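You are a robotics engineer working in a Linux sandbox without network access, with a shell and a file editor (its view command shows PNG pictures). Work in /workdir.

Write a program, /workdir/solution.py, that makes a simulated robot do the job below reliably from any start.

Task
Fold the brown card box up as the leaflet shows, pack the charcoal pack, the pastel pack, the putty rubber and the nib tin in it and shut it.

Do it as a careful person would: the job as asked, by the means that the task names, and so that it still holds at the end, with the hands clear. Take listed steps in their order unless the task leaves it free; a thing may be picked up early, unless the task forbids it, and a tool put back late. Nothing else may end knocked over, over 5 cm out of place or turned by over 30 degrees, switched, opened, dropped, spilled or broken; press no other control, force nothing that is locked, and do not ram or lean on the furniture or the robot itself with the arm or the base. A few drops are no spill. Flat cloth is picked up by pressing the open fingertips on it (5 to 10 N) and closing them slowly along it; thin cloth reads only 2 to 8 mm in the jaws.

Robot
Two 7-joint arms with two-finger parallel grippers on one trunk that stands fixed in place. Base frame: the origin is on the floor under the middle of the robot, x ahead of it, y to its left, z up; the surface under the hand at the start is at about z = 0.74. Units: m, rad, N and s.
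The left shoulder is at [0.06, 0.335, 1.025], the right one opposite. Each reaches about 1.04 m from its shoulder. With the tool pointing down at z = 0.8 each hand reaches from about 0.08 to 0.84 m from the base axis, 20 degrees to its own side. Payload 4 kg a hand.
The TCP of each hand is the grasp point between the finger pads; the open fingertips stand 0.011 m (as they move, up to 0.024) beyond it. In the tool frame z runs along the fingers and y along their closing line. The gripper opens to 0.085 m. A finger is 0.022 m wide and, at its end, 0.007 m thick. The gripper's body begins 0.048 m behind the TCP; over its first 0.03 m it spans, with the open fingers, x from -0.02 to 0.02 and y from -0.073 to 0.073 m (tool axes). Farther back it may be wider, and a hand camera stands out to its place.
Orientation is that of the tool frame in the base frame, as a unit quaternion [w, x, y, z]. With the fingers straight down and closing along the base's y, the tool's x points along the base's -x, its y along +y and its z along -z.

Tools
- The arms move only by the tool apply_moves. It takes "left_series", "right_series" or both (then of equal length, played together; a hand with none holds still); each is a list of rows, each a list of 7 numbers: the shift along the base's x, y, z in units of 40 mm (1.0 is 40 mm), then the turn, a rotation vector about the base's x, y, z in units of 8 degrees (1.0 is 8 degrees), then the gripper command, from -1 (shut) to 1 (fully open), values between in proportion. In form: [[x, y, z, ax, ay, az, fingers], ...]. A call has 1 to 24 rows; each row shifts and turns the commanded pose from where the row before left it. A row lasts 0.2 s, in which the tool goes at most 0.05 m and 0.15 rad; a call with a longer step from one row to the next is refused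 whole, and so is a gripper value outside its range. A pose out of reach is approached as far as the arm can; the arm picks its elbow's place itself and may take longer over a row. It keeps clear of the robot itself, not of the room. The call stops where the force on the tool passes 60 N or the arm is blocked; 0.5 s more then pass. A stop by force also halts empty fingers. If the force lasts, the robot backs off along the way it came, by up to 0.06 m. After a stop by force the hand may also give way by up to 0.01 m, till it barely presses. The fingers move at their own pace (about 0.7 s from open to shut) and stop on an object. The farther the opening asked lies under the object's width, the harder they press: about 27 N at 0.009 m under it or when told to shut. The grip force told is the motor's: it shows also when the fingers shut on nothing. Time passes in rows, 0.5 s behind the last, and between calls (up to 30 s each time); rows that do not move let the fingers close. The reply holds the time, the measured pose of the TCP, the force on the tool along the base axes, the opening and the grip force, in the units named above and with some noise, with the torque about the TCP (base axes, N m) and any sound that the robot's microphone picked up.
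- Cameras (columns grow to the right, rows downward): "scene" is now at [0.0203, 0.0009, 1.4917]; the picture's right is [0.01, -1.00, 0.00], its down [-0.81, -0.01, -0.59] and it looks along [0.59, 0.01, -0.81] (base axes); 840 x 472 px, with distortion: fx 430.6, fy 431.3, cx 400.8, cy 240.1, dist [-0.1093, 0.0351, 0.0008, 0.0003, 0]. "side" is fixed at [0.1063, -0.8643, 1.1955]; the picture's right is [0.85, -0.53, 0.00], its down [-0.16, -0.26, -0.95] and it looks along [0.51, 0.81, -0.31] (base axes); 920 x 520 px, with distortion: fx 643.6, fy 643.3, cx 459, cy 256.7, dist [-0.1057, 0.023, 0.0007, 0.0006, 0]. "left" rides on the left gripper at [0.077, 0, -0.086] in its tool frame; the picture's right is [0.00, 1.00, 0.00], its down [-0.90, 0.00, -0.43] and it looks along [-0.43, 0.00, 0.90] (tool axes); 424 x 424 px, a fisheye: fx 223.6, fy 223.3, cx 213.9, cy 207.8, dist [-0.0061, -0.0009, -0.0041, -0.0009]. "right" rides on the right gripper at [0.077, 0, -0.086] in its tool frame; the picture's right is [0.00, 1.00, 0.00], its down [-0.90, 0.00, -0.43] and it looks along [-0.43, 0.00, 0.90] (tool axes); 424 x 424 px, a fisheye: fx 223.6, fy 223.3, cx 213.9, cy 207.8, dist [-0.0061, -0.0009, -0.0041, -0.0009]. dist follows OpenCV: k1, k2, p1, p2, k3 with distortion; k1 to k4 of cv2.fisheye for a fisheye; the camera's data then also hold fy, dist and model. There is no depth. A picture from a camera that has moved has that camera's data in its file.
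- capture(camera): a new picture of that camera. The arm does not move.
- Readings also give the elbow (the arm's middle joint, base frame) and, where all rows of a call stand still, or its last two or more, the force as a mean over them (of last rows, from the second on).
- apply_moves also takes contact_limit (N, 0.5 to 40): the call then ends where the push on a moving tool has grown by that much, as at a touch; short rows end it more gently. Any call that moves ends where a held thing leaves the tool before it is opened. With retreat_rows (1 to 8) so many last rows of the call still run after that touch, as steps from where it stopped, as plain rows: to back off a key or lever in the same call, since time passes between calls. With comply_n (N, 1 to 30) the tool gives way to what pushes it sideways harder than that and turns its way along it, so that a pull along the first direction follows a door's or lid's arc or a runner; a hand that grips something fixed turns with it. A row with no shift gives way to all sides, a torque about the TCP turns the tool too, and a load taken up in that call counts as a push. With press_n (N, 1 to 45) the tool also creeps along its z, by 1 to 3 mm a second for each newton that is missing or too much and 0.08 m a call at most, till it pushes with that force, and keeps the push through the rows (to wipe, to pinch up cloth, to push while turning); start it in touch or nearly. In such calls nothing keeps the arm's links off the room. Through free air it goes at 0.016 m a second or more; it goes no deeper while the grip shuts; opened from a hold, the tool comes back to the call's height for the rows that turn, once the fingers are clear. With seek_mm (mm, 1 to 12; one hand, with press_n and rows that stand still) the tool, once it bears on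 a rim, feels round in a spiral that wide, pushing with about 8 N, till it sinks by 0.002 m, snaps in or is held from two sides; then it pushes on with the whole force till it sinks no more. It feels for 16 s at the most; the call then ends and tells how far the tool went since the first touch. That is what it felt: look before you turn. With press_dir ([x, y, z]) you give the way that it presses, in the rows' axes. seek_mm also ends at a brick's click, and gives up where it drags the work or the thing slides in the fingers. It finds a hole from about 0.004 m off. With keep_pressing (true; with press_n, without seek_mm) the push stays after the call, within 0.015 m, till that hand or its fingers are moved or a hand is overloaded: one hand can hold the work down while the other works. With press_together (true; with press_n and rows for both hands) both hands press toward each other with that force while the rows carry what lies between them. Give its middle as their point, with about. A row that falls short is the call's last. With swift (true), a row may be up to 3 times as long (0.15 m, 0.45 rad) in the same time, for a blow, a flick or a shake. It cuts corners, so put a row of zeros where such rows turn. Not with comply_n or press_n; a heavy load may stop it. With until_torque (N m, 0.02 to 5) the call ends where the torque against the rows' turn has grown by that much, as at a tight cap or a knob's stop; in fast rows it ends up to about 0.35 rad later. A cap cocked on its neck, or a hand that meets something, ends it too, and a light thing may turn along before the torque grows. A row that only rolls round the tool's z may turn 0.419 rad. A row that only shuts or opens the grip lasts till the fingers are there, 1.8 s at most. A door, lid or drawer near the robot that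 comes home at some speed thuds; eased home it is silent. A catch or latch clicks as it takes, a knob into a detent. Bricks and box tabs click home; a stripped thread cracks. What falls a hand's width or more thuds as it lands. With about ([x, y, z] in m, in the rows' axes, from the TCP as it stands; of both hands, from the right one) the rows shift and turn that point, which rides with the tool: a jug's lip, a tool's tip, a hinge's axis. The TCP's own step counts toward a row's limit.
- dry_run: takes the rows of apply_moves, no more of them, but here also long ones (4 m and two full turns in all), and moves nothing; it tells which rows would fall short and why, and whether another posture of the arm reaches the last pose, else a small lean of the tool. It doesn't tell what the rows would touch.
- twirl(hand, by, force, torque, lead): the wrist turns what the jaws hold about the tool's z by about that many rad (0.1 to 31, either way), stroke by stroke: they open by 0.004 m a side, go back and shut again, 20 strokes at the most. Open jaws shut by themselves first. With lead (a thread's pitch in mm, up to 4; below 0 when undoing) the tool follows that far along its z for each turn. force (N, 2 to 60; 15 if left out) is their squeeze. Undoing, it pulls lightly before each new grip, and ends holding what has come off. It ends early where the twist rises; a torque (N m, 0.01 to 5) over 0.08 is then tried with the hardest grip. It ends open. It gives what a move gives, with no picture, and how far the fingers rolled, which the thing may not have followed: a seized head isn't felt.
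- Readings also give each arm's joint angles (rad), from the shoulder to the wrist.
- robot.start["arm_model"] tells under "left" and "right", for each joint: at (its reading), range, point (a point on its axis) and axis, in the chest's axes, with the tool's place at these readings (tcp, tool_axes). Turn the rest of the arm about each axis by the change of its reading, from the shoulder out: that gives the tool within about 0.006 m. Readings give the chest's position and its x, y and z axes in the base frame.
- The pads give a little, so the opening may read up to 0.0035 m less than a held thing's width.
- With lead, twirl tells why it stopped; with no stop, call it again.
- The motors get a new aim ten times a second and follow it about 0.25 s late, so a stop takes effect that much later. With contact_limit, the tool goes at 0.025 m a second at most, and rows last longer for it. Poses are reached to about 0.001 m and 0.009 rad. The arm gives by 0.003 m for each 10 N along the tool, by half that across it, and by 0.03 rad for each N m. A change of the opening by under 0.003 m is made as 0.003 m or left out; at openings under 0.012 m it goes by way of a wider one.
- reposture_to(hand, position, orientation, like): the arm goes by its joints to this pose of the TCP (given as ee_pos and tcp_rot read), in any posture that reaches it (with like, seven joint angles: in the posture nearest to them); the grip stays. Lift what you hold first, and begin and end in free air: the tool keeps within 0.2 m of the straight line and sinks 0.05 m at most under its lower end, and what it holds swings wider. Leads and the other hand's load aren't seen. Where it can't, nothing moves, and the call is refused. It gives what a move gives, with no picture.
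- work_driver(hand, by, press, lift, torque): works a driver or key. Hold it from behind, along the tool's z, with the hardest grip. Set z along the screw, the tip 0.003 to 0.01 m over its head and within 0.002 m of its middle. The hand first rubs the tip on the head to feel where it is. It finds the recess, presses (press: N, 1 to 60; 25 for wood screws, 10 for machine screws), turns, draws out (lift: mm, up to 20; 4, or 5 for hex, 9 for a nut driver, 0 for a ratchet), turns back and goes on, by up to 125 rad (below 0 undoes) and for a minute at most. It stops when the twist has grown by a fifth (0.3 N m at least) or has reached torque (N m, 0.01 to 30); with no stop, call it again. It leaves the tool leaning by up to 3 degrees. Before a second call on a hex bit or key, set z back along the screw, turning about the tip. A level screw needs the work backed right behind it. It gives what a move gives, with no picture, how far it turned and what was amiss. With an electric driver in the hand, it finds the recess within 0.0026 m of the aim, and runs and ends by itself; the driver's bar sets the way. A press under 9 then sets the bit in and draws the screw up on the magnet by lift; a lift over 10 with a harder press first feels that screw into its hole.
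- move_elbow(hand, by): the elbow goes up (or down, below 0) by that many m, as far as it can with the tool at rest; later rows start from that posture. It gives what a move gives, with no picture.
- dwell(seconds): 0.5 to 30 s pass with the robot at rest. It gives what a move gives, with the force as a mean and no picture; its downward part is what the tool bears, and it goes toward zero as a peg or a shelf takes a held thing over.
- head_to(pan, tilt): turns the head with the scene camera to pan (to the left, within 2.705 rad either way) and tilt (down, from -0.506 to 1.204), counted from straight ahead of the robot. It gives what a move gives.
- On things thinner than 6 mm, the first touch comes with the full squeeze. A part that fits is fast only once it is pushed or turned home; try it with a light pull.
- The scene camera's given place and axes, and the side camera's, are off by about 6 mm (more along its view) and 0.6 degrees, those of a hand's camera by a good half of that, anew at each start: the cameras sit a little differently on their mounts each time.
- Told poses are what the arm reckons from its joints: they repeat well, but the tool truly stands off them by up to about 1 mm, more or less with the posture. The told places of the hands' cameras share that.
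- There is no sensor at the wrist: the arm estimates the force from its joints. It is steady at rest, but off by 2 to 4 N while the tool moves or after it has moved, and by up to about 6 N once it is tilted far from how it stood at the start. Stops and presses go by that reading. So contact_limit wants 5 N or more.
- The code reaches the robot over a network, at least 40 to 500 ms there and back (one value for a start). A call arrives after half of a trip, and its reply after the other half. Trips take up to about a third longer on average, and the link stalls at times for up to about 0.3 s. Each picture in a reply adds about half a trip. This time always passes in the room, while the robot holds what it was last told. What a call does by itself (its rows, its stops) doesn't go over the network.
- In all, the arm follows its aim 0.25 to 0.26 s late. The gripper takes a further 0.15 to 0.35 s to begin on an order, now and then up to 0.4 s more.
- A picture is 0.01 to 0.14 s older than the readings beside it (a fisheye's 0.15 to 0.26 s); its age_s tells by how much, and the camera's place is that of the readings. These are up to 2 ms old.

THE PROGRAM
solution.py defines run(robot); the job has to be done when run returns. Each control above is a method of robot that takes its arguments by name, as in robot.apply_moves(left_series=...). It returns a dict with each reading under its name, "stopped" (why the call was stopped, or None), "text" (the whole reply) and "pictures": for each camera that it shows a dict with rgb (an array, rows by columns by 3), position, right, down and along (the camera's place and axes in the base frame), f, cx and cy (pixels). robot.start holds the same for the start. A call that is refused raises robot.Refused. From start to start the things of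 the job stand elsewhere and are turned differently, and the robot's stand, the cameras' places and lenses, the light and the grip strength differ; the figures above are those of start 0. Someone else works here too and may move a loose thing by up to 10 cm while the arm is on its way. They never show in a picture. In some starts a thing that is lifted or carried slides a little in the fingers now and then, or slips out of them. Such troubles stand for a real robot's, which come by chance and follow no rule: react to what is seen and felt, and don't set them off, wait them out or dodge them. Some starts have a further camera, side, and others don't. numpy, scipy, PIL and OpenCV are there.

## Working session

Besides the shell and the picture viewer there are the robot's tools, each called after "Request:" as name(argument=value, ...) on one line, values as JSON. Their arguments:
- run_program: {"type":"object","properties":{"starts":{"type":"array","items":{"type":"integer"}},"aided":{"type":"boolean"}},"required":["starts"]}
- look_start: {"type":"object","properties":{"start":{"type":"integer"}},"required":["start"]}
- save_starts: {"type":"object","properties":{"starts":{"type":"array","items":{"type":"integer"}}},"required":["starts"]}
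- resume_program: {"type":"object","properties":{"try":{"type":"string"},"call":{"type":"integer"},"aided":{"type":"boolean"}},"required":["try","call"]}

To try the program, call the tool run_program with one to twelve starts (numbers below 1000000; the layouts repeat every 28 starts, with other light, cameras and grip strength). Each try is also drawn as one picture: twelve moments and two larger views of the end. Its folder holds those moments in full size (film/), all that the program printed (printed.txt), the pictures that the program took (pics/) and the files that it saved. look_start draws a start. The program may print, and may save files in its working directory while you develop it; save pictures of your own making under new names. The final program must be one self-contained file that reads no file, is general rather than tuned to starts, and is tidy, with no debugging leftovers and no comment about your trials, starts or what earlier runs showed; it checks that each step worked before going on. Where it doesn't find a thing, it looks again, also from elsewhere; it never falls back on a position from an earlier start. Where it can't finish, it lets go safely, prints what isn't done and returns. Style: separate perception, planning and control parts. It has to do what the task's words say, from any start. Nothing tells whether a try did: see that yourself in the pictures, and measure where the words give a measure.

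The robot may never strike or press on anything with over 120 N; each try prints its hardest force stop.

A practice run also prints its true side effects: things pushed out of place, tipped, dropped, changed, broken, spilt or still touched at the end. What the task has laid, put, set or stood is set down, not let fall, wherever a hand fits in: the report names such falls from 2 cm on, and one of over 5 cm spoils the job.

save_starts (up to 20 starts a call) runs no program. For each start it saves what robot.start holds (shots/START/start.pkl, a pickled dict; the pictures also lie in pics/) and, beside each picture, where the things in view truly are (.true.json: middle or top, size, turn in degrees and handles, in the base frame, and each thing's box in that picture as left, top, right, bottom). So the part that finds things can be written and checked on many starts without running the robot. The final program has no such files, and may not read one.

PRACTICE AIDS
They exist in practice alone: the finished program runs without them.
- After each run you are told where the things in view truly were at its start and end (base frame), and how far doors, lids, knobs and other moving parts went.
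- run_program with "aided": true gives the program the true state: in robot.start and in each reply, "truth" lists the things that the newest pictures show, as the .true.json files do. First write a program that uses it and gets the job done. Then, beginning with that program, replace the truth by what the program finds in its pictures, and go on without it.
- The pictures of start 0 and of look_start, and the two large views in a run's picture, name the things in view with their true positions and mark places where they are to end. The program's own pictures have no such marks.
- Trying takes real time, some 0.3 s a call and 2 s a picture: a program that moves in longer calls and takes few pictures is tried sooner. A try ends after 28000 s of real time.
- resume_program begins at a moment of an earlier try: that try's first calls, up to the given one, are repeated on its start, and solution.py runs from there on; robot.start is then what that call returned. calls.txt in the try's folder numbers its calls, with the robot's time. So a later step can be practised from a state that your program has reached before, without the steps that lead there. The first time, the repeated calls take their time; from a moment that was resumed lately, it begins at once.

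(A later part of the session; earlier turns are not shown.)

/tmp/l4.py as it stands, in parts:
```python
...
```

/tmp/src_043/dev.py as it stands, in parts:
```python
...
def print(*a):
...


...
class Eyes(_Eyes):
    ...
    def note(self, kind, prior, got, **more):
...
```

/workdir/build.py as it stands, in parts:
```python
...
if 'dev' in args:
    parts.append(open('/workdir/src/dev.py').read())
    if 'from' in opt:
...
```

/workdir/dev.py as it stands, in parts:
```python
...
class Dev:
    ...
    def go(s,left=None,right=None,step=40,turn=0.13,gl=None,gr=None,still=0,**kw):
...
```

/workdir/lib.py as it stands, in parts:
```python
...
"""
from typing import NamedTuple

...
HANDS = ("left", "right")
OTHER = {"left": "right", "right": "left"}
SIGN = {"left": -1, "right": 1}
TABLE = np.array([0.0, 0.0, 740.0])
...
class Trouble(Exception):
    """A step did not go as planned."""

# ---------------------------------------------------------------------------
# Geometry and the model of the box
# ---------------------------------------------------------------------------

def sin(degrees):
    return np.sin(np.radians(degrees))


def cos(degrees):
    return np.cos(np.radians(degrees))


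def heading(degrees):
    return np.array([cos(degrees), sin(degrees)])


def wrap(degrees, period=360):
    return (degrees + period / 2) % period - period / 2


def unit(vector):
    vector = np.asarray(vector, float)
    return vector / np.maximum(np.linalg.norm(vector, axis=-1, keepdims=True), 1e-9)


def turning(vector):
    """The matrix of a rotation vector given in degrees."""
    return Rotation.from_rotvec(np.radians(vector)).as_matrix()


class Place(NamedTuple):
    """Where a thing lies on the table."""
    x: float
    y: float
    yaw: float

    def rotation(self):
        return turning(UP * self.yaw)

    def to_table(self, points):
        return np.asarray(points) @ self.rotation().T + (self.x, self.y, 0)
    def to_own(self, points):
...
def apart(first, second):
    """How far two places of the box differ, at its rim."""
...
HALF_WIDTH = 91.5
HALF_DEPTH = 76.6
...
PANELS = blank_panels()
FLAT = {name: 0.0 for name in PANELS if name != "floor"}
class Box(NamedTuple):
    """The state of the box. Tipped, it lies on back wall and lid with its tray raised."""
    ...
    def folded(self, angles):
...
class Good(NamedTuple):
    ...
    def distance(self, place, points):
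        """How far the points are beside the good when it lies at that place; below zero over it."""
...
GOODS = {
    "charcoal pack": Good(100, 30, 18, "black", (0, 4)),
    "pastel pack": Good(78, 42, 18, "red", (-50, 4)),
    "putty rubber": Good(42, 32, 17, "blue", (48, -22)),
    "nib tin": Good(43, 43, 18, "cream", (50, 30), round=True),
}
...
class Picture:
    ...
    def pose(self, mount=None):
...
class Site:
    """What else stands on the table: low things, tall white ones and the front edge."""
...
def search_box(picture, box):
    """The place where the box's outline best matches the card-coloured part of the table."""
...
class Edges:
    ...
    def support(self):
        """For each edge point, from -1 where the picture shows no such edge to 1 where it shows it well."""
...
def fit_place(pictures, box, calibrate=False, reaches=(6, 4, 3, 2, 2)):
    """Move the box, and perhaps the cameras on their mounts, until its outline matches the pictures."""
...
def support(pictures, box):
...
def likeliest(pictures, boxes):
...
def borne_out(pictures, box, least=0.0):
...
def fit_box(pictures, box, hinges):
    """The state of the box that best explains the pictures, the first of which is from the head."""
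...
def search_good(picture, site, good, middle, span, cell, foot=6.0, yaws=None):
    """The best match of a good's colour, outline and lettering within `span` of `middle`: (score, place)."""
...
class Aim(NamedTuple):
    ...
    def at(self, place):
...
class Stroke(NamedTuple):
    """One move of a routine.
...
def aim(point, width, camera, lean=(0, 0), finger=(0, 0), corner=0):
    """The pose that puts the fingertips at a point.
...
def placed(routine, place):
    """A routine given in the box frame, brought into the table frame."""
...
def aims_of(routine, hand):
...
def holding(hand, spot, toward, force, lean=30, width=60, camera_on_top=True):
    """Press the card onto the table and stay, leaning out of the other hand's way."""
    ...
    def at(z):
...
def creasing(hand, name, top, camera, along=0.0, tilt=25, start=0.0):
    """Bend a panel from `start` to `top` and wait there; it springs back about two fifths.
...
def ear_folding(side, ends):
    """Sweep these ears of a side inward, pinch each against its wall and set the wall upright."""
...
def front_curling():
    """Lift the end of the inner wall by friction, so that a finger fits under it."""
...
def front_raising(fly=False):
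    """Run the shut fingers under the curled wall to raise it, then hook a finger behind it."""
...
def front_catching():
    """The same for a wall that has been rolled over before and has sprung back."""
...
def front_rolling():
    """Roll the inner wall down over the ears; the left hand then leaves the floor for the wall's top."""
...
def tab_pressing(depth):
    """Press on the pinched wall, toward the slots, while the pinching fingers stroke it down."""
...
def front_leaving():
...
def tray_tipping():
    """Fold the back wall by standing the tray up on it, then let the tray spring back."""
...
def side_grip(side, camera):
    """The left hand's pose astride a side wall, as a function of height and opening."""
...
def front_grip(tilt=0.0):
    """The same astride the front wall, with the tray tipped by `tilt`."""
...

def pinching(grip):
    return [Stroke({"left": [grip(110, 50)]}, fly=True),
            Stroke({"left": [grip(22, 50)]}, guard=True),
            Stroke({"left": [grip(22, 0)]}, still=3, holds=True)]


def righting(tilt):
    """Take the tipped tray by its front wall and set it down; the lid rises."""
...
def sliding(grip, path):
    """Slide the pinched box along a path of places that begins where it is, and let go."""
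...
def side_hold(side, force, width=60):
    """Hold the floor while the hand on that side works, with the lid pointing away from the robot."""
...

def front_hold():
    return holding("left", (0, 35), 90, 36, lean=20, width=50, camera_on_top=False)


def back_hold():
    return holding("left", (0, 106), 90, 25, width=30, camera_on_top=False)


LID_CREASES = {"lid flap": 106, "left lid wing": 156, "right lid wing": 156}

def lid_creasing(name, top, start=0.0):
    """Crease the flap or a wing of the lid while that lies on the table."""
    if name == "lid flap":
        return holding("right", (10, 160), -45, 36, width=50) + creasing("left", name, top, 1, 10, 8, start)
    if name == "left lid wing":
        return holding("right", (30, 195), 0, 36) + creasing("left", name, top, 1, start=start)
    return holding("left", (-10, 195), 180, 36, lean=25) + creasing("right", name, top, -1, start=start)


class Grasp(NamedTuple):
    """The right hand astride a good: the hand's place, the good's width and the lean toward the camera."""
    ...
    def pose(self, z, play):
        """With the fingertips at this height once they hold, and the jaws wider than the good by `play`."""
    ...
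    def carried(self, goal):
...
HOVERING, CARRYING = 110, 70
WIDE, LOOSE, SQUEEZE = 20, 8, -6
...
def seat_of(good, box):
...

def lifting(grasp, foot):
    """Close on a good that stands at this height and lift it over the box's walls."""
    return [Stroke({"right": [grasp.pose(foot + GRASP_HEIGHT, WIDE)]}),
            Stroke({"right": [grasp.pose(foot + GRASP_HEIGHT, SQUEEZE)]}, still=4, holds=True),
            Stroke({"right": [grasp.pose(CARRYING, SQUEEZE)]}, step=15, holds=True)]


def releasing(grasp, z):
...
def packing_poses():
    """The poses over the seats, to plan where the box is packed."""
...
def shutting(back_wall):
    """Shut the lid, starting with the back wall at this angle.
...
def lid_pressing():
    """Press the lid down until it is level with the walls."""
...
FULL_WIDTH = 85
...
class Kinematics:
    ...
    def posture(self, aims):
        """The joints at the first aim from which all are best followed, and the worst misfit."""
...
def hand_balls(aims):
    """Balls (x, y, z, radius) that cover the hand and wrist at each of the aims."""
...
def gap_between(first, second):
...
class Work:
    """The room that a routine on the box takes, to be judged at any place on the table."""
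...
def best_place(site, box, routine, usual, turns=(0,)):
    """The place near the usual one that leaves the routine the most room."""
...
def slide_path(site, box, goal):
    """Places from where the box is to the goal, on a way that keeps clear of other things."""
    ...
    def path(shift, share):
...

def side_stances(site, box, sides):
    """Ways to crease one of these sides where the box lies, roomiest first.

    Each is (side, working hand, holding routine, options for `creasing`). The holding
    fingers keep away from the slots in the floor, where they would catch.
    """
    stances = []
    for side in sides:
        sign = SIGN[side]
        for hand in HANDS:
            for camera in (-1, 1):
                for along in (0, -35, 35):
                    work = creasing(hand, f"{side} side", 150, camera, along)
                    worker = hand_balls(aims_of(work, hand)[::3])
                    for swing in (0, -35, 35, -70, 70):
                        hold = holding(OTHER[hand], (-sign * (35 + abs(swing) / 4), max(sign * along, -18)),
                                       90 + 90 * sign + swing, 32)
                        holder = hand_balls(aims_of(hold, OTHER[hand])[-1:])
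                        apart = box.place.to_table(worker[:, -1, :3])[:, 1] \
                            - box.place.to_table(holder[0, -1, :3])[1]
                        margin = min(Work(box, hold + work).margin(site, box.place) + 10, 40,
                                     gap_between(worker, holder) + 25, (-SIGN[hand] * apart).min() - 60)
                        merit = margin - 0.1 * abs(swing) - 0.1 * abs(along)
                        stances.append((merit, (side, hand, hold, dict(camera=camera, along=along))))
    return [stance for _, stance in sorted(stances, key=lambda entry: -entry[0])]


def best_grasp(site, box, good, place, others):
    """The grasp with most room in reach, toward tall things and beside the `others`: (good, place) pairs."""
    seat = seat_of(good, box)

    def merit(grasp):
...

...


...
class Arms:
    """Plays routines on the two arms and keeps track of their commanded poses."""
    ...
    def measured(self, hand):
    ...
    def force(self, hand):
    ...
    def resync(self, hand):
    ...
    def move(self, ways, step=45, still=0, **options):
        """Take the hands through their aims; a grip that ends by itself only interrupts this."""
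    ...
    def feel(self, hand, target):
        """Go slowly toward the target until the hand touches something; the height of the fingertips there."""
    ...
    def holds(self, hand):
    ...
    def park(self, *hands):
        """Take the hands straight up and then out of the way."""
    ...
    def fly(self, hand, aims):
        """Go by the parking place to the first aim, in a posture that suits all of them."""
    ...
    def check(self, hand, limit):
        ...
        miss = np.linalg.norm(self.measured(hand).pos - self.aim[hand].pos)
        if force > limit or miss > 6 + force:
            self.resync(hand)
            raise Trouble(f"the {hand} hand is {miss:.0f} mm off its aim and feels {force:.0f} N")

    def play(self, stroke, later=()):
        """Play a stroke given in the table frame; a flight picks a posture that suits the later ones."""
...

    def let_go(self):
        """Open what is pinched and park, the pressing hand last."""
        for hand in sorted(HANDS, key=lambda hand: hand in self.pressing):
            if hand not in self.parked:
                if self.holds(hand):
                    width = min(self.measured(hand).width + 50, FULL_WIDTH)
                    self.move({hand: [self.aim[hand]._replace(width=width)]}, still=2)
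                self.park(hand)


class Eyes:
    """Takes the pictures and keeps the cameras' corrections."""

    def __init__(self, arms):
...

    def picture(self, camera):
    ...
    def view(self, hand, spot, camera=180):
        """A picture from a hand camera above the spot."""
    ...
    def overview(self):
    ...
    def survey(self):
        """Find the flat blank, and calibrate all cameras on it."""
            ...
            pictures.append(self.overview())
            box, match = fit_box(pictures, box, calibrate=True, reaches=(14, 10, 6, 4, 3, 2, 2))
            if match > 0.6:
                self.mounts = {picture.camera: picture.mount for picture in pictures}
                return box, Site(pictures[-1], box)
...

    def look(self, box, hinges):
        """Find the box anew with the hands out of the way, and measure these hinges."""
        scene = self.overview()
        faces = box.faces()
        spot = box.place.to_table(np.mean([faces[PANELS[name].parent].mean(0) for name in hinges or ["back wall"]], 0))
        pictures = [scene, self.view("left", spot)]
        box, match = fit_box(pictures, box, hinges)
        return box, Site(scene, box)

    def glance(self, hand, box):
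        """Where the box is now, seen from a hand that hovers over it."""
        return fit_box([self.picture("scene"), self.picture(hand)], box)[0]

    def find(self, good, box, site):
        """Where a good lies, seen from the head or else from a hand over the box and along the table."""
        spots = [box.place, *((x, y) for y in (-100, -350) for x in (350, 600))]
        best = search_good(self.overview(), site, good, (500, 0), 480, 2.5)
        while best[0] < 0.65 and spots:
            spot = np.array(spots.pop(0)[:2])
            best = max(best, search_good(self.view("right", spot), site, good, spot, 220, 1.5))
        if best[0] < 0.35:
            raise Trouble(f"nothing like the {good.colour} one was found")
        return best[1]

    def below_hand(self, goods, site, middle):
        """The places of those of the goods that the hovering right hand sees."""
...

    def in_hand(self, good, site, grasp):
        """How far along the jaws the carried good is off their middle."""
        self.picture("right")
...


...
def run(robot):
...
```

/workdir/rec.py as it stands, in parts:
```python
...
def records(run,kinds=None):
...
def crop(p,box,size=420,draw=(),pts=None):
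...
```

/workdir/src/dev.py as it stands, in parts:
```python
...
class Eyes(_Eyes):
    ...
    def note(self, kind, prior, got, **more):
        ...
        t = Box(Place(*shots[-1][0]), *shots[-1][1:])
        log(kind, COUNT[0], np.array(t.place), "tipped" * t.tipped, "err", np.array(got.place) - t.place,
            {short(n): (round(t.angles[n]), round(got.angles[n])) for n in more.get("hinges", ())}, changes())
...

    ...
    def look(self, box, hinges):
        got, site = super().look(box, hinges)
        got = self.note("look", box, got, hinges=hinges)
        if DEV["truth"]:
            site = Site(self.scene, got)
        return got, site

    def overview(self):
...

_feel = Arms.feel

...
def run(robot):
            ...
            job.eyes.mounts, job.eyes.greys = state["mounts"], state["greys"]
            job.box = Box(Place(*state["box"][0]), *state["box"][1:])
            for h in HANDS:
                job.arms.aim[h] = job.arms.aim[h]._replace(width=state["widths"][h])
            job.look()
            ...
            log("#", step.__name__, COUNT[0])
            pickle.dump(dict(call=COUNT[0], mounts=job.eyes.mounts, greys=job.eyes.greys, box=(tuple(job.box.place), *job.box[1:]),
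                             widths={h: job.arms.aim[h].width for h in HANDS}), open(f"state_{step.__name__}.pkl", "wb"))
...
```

View /tmp/m.png

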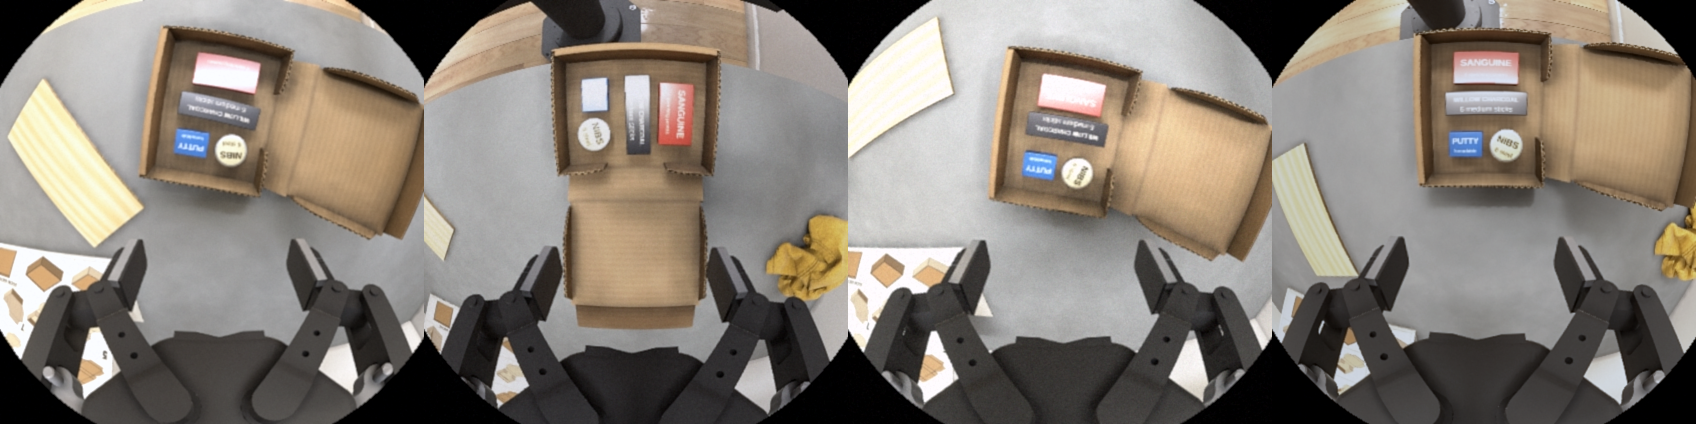

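```bash
cd /workdir && grep -h PRINT runs/043_*/log.txt | grep pack; cat > /tmp/g3.py <<'E'
import sys; sys.path.insert(0,'/workdir')
from rec import *
ims=[];site=None
for r in records('043',['look','below']):
    if r.kind=='look':
        if r.truth.angles['left lid wing']>80: site=Site(r.pics[0],r.truth)
        continue
    p=r.pics[-1]
    n=min(GOODS,key=lambda n:np.hypot(*(np.array(p.things[n]['centre'][:2])*1000-r.middle[:2]))); g=GOODS[n]
    c=np.array(p.things[n]['centre'])*1000-TABLE
    s,pl=search_good(p,site,g,r.middle,150,1.25)
    print(r.run[9:],n[:3],f'{s:.2f}',np.array(pl[:2])-c[:2],round(wrap(pl.yaw-p.things[n]['yaw'],180)),end=' | ' if n!='nib tin' else '\n')
    ims.append(crop(p,None,150,pts=c+np.array([[60,60,0],[-60,-60,0],[60,-60,0],[-60,60,0]])))
while len(ims)%12: ims.append(ims[0]*0)
cv2.imwrite('/tmp/m.png',np.vstack([np.hstack(ims[i:i+12]) for i in range(0,len(ims),12)]))
E
python3 /tmp/g3.py
```

```text
PRINT Trying to pack the putty rubber: the fingers came down on something.
PRINT Trying to pack the charcoal pack: the right hand holds nothing.
PRINT Trying to pack the putty rubber: the right hand holds nothing.
1 cha 1.18 [ 1.2 -0.2] 1 | 1 pas 1.15 [ 2.  -0.5] -2 | 1 put 1.22 [ 1.5 -0.5] 0 | 1 put 1.21 [ 1.5 -0.5] -2 | 1 nib 0.94 [-0.2 -0.8] 54
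10 cha 1.07 [ 0.8 -2.2] 1 | 11 cha 1.06 [2.8 1.8] 2 | 11 cha 0.87 [2.2 0.5] 3 | 11 pas 1.18 [2.8 0.8] 0 | 11 put 1.22 [ 2.5 -1.2] 2 | 11 nib 0.89 [1.2 1.5] 81
12 cha 1.05 [-0.2  0.5] -2 | 12 pas 1.20 [-1.2 -0.8] 0 | 12 put 1.23 [-1.2 -2. ] -3 | 12 nib 0.93 [-2.5  1.5] -69
2 cha 1.11 [2.  0.8] -2 | 2 pas 1.21 [2.  1.5] 0 | 2 put 1.22 [1.  1.2] -3 | 2 nib 0.93 [0.  3.2] 46
3 cha 1.07 [-1.  -0.2] -2 | 3 pas 1.17 [-1.8 -1.5] 0 | 3 put 1.21 [-1.5 -2.8] -2 | 3 nib 0.86 [ 0.2 -1.5] -38
4 cha 1.14 [1.8 0.2] -3 | 4 pas 1.21 [ 1.5 -0.5] -1 | 4 put 1.19 [ 0. -1.] 2 | 4 nib 0.86 [-2.8 -0.5] 16
5 cha 0.98 [ 0.8 -1. ] -2 | 5 pas 1.22 [-2.5 -0.5] 0 | 5 put 1.19 [-0.8  0. ] -3 | 5 nib 0.88 [-0.5 -0.2] -14
6 cha 1.14 [1.  0.2] 1 | 6 pas 1.15 [0.  0.8] -2 | 6 put 1.24 [0.5 1.2] 0 | 6 put 1.23 [ 1.5 -1.2] 0 | 6 nib 0.84 [-0.5  0.5] 79
7 cha 1.14 [1. 1.] 1 | 7 pas 1.16 [1.  0.8] -2 | 7 put 1.27 [-0.2  0.5] 0 | 7 nib 0.97 [0.8 1.2] -46
8 cha 0.94 [ 1.  -0.5] -1 | 8 pas 1.16 [ 0.8 -0.2] 1 | 8 put 1.22 [-0.5 -1.2] -1 | 8 nib 0.93 [-1.2  0. ] -82
```

View /tmp/m.png

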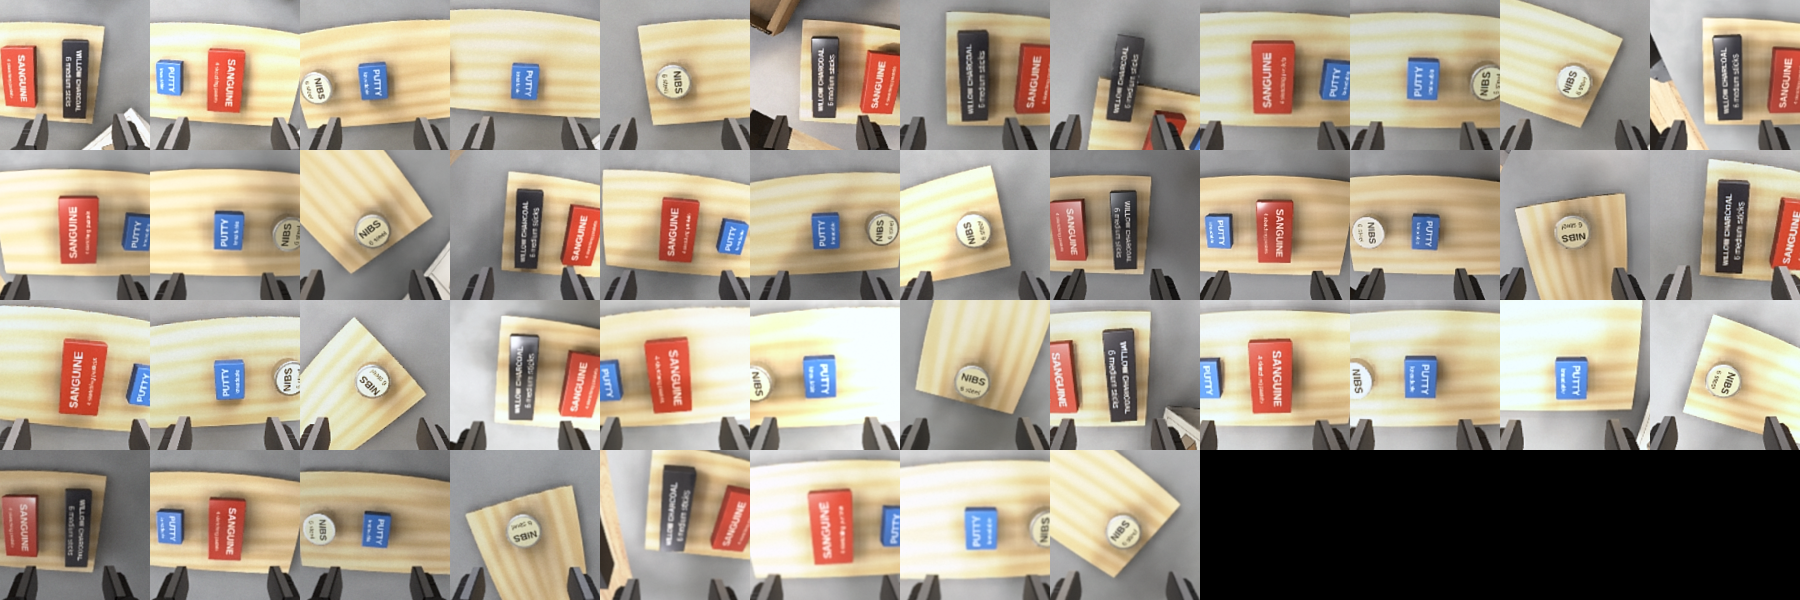

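```bash
cd /workdir && python3 - <<'E'
s=open('src/4_control.py').read()
s=s.replace('''        if force > limit or miss > 6 + force:
            self.resync(hand)
            raise''','''        if force > limit or miss > 6 + force:
            self.move({hand: [self.measured(hand)._replace(width=self.aim[hand].width)]})
            raise''')
a=s.index('    def let_go(self):'); b=s.index('class Eyes:')
s=s[:a]+'''    def let_go(self):
        """Open what is pinched and park, the pressing hand last."""
        for hand in sorted(HANDS, key=lambda hand: hand in self.pressing) * 2:
            try:
                if hand not in self.parked and self.holds(hand):
                    width = min(self.measured(hand).width + 50, FULL_WIDTH)
                    self.move({hand: [self.aim[hand]._replace(width=width)]}, still=2)
                self.park(hand)
            except Trouble as trouble:
                print(f"Taking the {hand} hand away: {trouble}.")


'''+s[b:]
s=s.replace('''            box, match = fit_box(pictures, box, calibrate=True, reaches=(14, 10, 6, 4, 3, 2, 2))
            if match > 0.6:
''','''            box = fit_place(pictures, box, calibrate=True, reaches=(14, 10, 6, 4, 3, 2, 2))
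            if borne_out(pictures, box, 0.3):
''')
a=s.index('    def look(self, box, hinges):'); b=s.index('    def find(self')
s=s[:a]+'''    def look(self, box, hinges):
        """Find the box anew with the hands out of the way, and measure these hinges."""
        for hand in HANDS:
            scene = self.overview()
            faces = box.faces()
            middle = np.mean([faces[PANELS[name].parent].mean(0) for name in hinges or ["back wall"]], 0)
            pictures = [scene, self.view(hand, box.place.to_table(middle))]
            box = fit_box(pictures, box, hinges)
            if borne_out(pictures, box):
                return box, Site(scene, box)
            hinges = list(FLAT)
        raise Trouble("the box is no longer recognised")

    def glance(self, hand, box):
        """The box as seen from a hand that hovers over it; it has to be about where it was."""
        pictures = [self.picture("scene"), self.picture(hand)]
        seen = likeliest(pictures, [fit_place(pictures, guess) for guess in stances(box)])
        if apart(seen.place, box.place) > 15 or not borne_out(pictures, seen, -0.1):
            raise Trouble("the box is not where it was")
        return seen

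'''+s[b:]
a=s.index('\n    def in_hand(')
s=s[:a]
open('src/4_control.py','w').write(s)

s=open('src/3_planning.py').read()
s=s.replace('''def pinching(grip):''','''def grips_for(box):
    """Where the box can be pinched in its present state."""
    if box.angles["front wall"] > 82:
        return [front_grip()]
    highest = max(box.angles[f"{side} side"] for side in HANDS)
    return [side_grip(side, camera) for side in HANDS for camera in (-1, 1)
            if box.angles[f"{side} side"] > highest - 8]


def pinching(grip):''')
s=s.replace('''    return [Stroke({"left": [grip(110, 50)]}, fly=True),
            Stroke({"left": [grip(22, 50)]}, guard=True),''','''    return [Stroke({"left": [grip(110, 44)]}, fly=True),
            Stroke({"left": [grip(22, 44)]}, guard=True),''')
open('src/3_planning.py','w').write(s)

open('src/5_job.py','w').write('''# ---------------------------------------------------------------------------
# The job
# ---------------------------------------------------------------------------

ATTEMPTS = 6


class Job:
    """The leaflet's steps in their order; each is checked, and repeated until it holds."""

    def __init__(self, robot):
        self.arms = Arms(robot)
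        self.eyes = Eyes(self.arms)
        self.box = self.site = self.station = None
        self.found = {}
        self.stowed = set()

    def angle(self, hinge):
        return self.box.angles[hinge]

    def look(self, *hinges):
        self.box, self.site = self.eyes.look(self.box, hinges)

    def work(self, routine):
        """Play a routine on the box; each hand checks the box's place before it goes down."""
        for index in range(len(routine)):
            stroke, *later = placed(routine[index:], self.box.place)
            self.arms.play(stroke, later)
            if stroke.fly:
                self.box = self.eyes.glance(next(iter(stroke.ways)), self.box)

    def achieve(self, goal, done, action, *hinges):
        """Act and look until the goal is seen to hold; a box that has strayed is first slid back."""
        for _ in range(ATTEMPTS):
            if done():
                return
            try:
                if self.station and apart(self.box.place, self.station) > 40:
                    self.slide()
                else:
                    action()
            except Trouble as trouble:
                print(f"Trying to {goal}: {trouble}.")
            self.arms.let_go()
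            self.look(*hinges)
        if not done():
            raise Trouble(f"could not {goal}")

    def slide(self):
        """Take the box by a wall, set it upright if it is tipped and slide it to its station."""
        upright = self.box._replace(tipped=False)
        path = slide_path(self.site, upright, self.station)
        grip = min(grips_for(self.box), key=lambda grip: self.arms.kinematics["left"].posture(
            [grip(22, 0).at(place) for place in path])[1])
        self.work((righting(self.angle("back wall")) if self.box.tipped else pinching(grip)) + sliding(grip, path))
        self.box = upright._replace(place=self.station)

    def make_room(self, routine, usual, turns, *hinges):
        """Bring the box to a station where the routine has room."""
        self.station = best_place(self.site, self.box._replace(tipped=False), routine, usual, turns)
        self.achieve("slide the box", lambda: apart(self.box.place, self.station) < 12 and not self.box.tipped,
                     self.slide, *hinges)

    def raise_side(self, side, hand, hold, **options):
        name = f"{side} side"
        self.work(hold + creasing(hand, name, 150, start=self.angle(name), **options))
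        self.box = self.box.folded({name: 86, f"{side} back ear": -11, f"{side} front ear": -11})

    def raise_side_at_station(self, side):
        self.raise_side(side, side, side_hold(side, 32), camera=-SIGN[side])

    def raise_sides(self):
        hinges = [f"{side} side" for side in HANDS]

        def lying():
            return [side for side in HANDS if self.angle(f"{side} side") < 75]

        def raise_first():
            *stance, options = best_stance(self.site, self.box)
            self.raise_side(*stance, **options)

        self.achieve("raise a side", lambda: len(lying()) < 2, raise_first, *hinges)
        self.make_room(side_poses(), Place(455, 205, -90), (0, -10, 10, 20), *hinges)
        self.achieve("raise both sides", lambda: not lying(), lambda: self.raise_side_at_station(lying()[0]), *hinges)

    def fold_ears(self):
        def open_ends(side):
            return [end for end, name in ((1, "back"), (-1, "front")) if self.angle(f"{side} {name} ear") < 84]

        def unfinished():
            return [side for side in HANDS if open_ends(side) or self.angle(f"{side} side") < 80]

        def fold():
            side = unfinished()[0]
            if self.angle(f"{side} side") < 75 and len(open_ends(side)) == 2:
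                self.raise_side_at_station(side)
            else:
                self.work(side_hold(side, 15, 40) + ear_folding(side, open_ends(side)))
                self.box = self.box.folded({f"{side} back ear": 94, f"{side} front ear": 94})

        self.achieve("fold the four ears in", lambda: not unfinished(), fold,
                     *(f"{side} {part}" for part in ("side", "back ear", "front ear") for side in HANDS))

    def lock_front(self):
        def fold():
            self.work(front_folding(self.box))
            self.arms.heard = ""
            for depth in (0, 2, 4, 6, 8):
                if self.arms.heard.count("click") < 2 and self.arms.force("left")[2] < 48:
                    self.work(tab_pressing(depth))
            self.work(front_leaving())

        self.make_room(front_folding(self.box), Place(420, 250, -10), (0, 10, 20, -15, -30))
        self.achieve("lock the front wall", lambda: self.angle("front wall") > 82, fold, "front wall", "inner wall")

    def fold_back_wall(self):
        tipping = back_hold() + tray_tipping()
        creases = [stroke for name in LID_CREASES for stroke in lid_creasing(name)]
        self.make_room(tipping + creases, Place(400, 210, -90), (0, -10, 10, 20))
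        self.achieve("fold the back wall", lambda: self.angle("back wall") > 25, lambda: self.work(tipping),
                     "back wall")

    def fold_lid_flaps(self):
        for name, least in (("lid flap", 42), ("left lid wing", 87), ("right lid wing", 87)):
            self.achieve(f"fold the {name} in", lambda: self.angle(name) > least,
                         lambda: self.work(lid_creasing(name, self.angle(name))), name)

    def pick(self, good, place):
        """Take up a good that was seen at this place; returns the grasp."""
        grasp = best_grasp(self.site, self.box, good, place, [])
        self.arms.fly("right", [grasp.pose(HOVERING, WIDE), *grasp.carried(seat_of(good, self.box))])
        seen = self.eyes.below_hand(GOODS.values(), self.site, place)
        if good not in seen or np.hypot(seen[good].x - place.x, seen[good].y - place.y) > 40:
            raise Trouble("it is no longer where it was seen")
        better = best_grasp(self.site, self.box, good, seen.pop(good), seen.items())
        poses = [Grasp(Place(*row), *better[1:]).pose(HOVERING, WIDE)
                 for row in np.linspace(grasp.place, better.place, 4)]
        self.arms.move({"right": poses + [better.pose(55, WIDE)]}, step=25)
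        foot = self.arms.feel("right", better.pose(-12, WIDE))
        for stroke in lifting(better, foot):
            self.arms.play(stroke)
        return better

    def set_down(self, grasp, highest):
        """Lower the good until it stands, which has to be below `highest`, and let go."""
        height = self.arms.feel("right", grasp.pose(-5, SQUEEZE))
        if height > highest or not self.arms.holds("right"):
            raise Trouble("it did not come to stand")
        for stroke in releasing(grasp, height):
            self.arms.play(stroke)

    def carry(self, grasp, goal):
        self.arms.play(Stroke({"right": grasp.carried(goal)}, step=25, still=2, holds=True))
        return grasp._replace(place=goal)

    def stow(self, good):
        taken = grasp = self.pick(good, self.found[good])
        try:
            grasp = self.carry(grasp, seat_of(good, self.box))
            self.box = self.eyes.glance("right", self.box)
            grasp = self.carry(grasp, seat_of(good, self.box))
            self.set_down(grasp, 35)
            self.stowed.add(good)
        except Trouble:
            if self.arms.holds("right"):
                self.set_down(self.carry(grasp, taken.place), 35)
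            raise

    def packed(self, good):
        place = self.found[good] = self.eyes.find(good, self.box, self.site)
        return good in self.stowed and lies_clear(good, place, self.box)

    def pack(self):
        routine = packing_poses() + shutting(self.angle("back wall"))
        self.make_room(routine, Place(410, 180, 0), (0, -10, 10), "back wall")
        for name, good in [*GOODS.items()] * 2:
            self.achieve(f"pack the {name}", lambda: self.packed(good), lambda: self.stow(good))

    def shut(self):
        def close():
            self.work(lid_pressing() if self.angle("lid") > 75 else shutting(self.angle("back wall")))

        self.achieve("shut the lid", lambda: self.angle("back wall") + self.angle("lid") > 174, close,
                     "back wall", "lid")

    def steps(self):
        return [self.raise_sides, self.fold_ears, self.lock_front, self.fold_back_wall,
                self.fold_lid_flaps, self.pack, self.shut]

    def do(self):
        self.box, self.site = self.eyes.survey()
        for step in self.steps():
            step()


def run(robot):
    job = Job(robot)
    try:
        job.do()
    except Trouble as trouble:
        print(f"Not done: {trouble}.")
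    job.arms.let_go()
''')

s=open('src/3_planning.py').read()
s=s.replace('''def lid_creasing(name, top, start=0.0):
    """Crease the flap or a wing of the lid while that lies on the table."""
''','''def lid_creasing(name, start=0.0):
    """Crease the flap or a wing of the lid while that lies on the table."""
    top = LID_CREASES[name]
''')
s=s.replace('''def front_hold():''','''def side_poses():
    """All that is done to the sides and ears, to plan where the box lies for it."""
    return [stroke for side in HANDS for stroke in side_hold(side, 32)
            + creasing(side, f"{side} side", 150, -SIGN[side]) + ear_folding(side, (1, -1))]


def front_hold():''')
s=s.replace('''def back_hold():''','''def front_folding(box):
    """Bring the front wall up and the inner wall down, from however far they are folded."""
    wall, top, inner = (box.angles[name] for name in ("front wall", "wall top", "inner wall"))
    if wall < 25:
        start = front_curling() + front_raising()
    else:
        start = front_raising(fly=True) if wall + top + inner < 105 else front_catching()
    return front_hold() + start + front_rolling()


def back_hold():''')
s=s.replace('''def lifting(grasp, foot):''','''def lies_clear(good, place, box):
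    """Whether a good at this place is in the box, out of the way of the lid's flap and wings."""
    x, y = np.mgrid[-1:1:41j, -1:1:41j]
    rim = np.column_stack([81 * x.ravel(), 6 + 66 * y.ravel(), 0 * x.ravel()])[(np.maximum(abs(x), abs(y)) == 1).ravel()]
    inside = all(abs(box.place.to_own((place.x, place.y, 0))[:2]) < (HALF_WIDTH, HALF_DEPTH))
    return inside and good.distance(place, box.place.to_table(rim)).min() > -6


def lifting(grasp, foot):''')
a=s.index('def side_stances('); b=s.index('def best_grasp(')
s=s[:a]+'''def best_stance(site, box):
    """The roomiest way to crease a side where the box lies: side, hand, holding routine, options for `creasing`.

    The holding fingers keep away from the slots in the floor, where they would catch.
    """
    stances = []
    for side, hand, camera, along in product(HANDS, HANDS, (-1, 1), (0, -35, 35)):
        sign = SIGN[side]
        work = creasing(hand, f"{side} side", 150, camera, along)
        worker = hand_balls(aims_of(work, hand)[::3])
        for swing in (0, -35, 35, -70, 70):
            spot = (-sign * (35 + abs(swing) / 4), max(sign * along, -18))
            hold = holding(OTHER[hand], spot, 90 + 90 * sign + swing, 32)
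            holder = hand_balls(aims_of(hold, OTHER[hand])[-1:])
            wrists = box.place.to_table(worker[:, -1, :3]) - box.place.to_table(holder[0, -1, :3])
            margin = min(Work(box, hold + work).margin(site, box.place) + 10, 40,
                         gap_between(worker, holder) + 25, (-SIGN[hand] * wrists[:, 1]).min() - 60)
            merit = margin - 0.1 * abs(swing) - 0.1 * abs(along)
            stances.append((merit, (side, hand, hold, dict(camera=camera, along=along))))
    return max(stances, key=lambda entry: entry[0])[1]


'''+s[b:]
open('src/3_planning.py','w').write(s)
s=open('src/1_model.py').read()
s=s.replace('from typing import NamedTuple','from itertools import product\nfrom typing import NamedTuple')
open('src/1_model.py','w').write(s)

s=open('src/dev.py').read()
a=s.index('    def in_hand('); b=s.index('_feel = Arms.feel')
s=s[:a]+'\n'+s[b:]
s=s.replace('''    def glance(self, hand, box):
        return self.note("glance", box, super().glance(hand, box))
''','''    def glance(self, hand, box):
        try:
            got = super().glance(hand, box)
        except Trouble:
            self.note("glance", box, box)
            raise
        return self.note("glance", box, got)
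''')
s=s.replace('''        got, site = super().look(box, hinges)
''','''        try:
            got, site = super().look(box, hinges)
        except Trouble:
            self.note("look", box, box, hinges=hinges)
            raise
''')
s=s.replace('''"tipped" * t.tipped, "err"''','''"tipped" * t.tipped, "WRONGTIP" * (t.tipped != got.tipped), "err"''')
s=s.replace('''            job.box = Box(Place(*state["box"][0]), *state["box"][1:])
''','''            job.box = Box(Place(*state["box"][0]), *state["box"][1:])
            job.station = state.get("station") and Place(*state["station"])
''')
s=s.replace('''greys=job.eyes.greys, box=''','''greys=job.eyes.greys, station=job.station and tuple(job.station), box=''')
open('src/dev.py','w').write(s)
E
python3 build.py lib && python3 -m pyflakes lib.py 2>&1 | head; export OMP_NUM_THREADS=1 OPENBLAS_NUM_THREADS=1; (python3 /tmp/l4.py > /tmp/o0 &  cat > /tmp/t1.py <<'E'
import sys; sys.path.insert(0,'/workdir')
from rec import *
import time
for r in records('043',['survey']):
    t=time.time()
    for p in r.pics: p.mount=np.zeros(6)
    box=search_box(r.pics[0],Box(Place(500,200,0),FLAT)); box=fit_place(r.pics,box,True,(14,10,6,4,3,2,2))
    site=Site(r.pics[-1],box)
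    st=best_stance(site,box)
    print(r.run,round(support(r.pics,box).mean(),2),np.array(box.place)-r.truth.place,(site.distances[1]<0).sum(),st[0],st[1],st[3],round(time.time()-t))
E
python3 /tmp/t1.py; wait); cat /tmp/o0
```

```text
python3.13: No module named pyflakes
043_start0 0.57 [-1.3  3.2  0.3] 6999 left right {'camera': -1, 'along': 0} 2
043_start1 0.54 [1.1 1.6 0.5] 9909 left left {'camera': -1, 'along': 0} 2
043_start10 0.55 [ 2.1 -0.   0.3] 7809 left left {'camera': -1, 'along': 0} 1
043_start11 0.38 [ 1.5  0.4 -0.1] 4237 left left {'camera': -1, 'along': 0} 1
043_start12 0.53 [ 1.7 -0.8 -0.5] 10955 left left {'camera': -1, 'along': 0} 1
043_start2 0.47 [1.1 1.  0.2] 3843 left left {'camera': -1, 'along': 0} 1
043_start3 0.54 [ 0.5  0.  -0.4] 7698 left left {'camera': -1, 'along': 0} 2
043_start4 0.59 [ 2.  -0.4 -0.6] 5236 left left {'camera': -1, 'along': 0} 1
043_start5 0.37 [ 1.2 -1.2 -0.2] 9853 left left {'camera': -1, 'along': 0} 1
043_start6 0.38 [ 0.3  0.5 -0.2] 9579 left left {'camera': -1, 'along': 0} 2
043_start7 0.48 [0.7 1.1 0.1] 6608 right right {'camera': -1, 'along': 0} 1
043_start8 0.4 [1.3 1.2 0.1] 7154 left left {'camera': -1, 'along': 35} 1
glance 347 n [217. 344. 613.] sup [-0.07  0.22  0.35  0.48  0.54  0.64] err [1.77 3.24 4.92 8.82]
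  displaced sup [-0.63 -0.3  -0.05  0.08]
   043_start1 16 312 0.05 2.6 True
   043_start2 49 648 0.3 8.8 True
   043_start7 4 457 -0.07 1.8 True
look 217 n [555.  568.6 915. ] sup [-0.86 -0.57  0.29  0.47  0.54  0.66] err [  1.72   2.97  42.23 174.79]
  displaced sup [-0.61 -0.29 -0.06  0.04]
   043_start0 11 675 -0.86 174.8 True
   043_start1 14 700 -0.58 43.1 True
   043_start3 11 674 -0.5 17.6 True
   043_start7 3 598 -0.71 76.7 True
   043_start7 14 765 -0.55 37.1 True
   043_start8 3 602 -0.16 37.5 True
```

```bash
cd /workdir && python3 - <<'E'
s=open('src/3_planning.py').read()
a=s.index('def lies_clear('); b=s.index('def lifting(')
s=s[:a]+'''def lies_clear(good, place, box):
    """Whether a good at this place is in the box, out of the way of the lid's flap and wings."""
    x, y, _ = box.place.to_own((place.x, place.y, 0))
    along = abs(heading(place.yaw - box.place.yaw)) if not good.round else np.array([1, 0])
    half_x, half_y = (good.length * along + good.width * along[::-1]) / 2
    return abs(x) + half_x < 87 and -65 < y - half_y and y + half_y < 80


'''+s[b:]
open('src/3_planning.py','w').write(s)
s=open('src/4_control.py').read()
s=s.replace('borne_out(pictures, box, 0.3):\n                self.mounts','borne_out(pictures, box, 0.1):\n                self.mounts').replace('borne_out(pictures, seen, -0.1)','borne_out(pictures, seen)')
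open('src/4_control.py','w').write(s)
E
python3 build.py lib && cat > /tmp/t2.py <<'E'
import sys; sys.path.insert(0,'/workdir')
from rec import *
import builtins, ast
src=open('/workdir/lib.py').read(); tree=ast.parse(src)
import lib
names={n.id for n in ast.walk(tree) if isinstance(n,ast.Name) and isinstance(n.ctx,ast.Load)}
bound={n.id for n in ast.walk(tree) if isinstance(n,ast.Name) and not isinstance(n.ctx,ast.Load)}|{a.arg for n in ast.walk(tree) if isinstance(n,ast.arguments) for a in n.args+[x for x in (n.vararg,n.kwarg) if x]}|{n.name for n in ast.walk(tree) if isinstance(n,(ast.FunctionDef,ast.ClassDef,ast.ExceptHandler))}
print('undefined',names-bound-set(dir(lib))-set(dir(builtins)))
attrs={n.attr for n in ast.walk(tree) if isinstance(n,ast.Attribute)}
print('unused',[n.name for n in ast.walk(tree) if isinstance(n,(ast.FunctionDef,ast.ClassDef)) and n.name not in names|attrs and not n.name.startswith('__')],[t.id for n in tree.body if isinstance(n,ast.Assign) for t in ast.walk(n.targets[0]) if isinstance(t,ast.Name) and t.id not in names])
print('long',[i+1 for i,l in enumerate(src.split('\n')) if len(l)>120], len(src.split('\n')))
b=Box(Place(400,200,0),FLAT)
for r in (side_poses(),front_folding(b),front_folding(b.folded({'front wall':46,'inner wall':31})),shutting(36),ear_folding('left',[]),lid_creasing('lid flap')): print(len(r),end=' ')
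print(lies_clear(GOODS['nib tin'],seat_of(GOODS['nib tin'],b),b),lies_clear(GOODS['charcoal pack'],seat_of(GOODS['charcoal pack'],b),b))
E
python3 /tmp/t2.py; python3 build.py dev real
```

```text
undefined set()
unused ['run'] []
long [] 1688
62 18 13 19 3 10 True True
```

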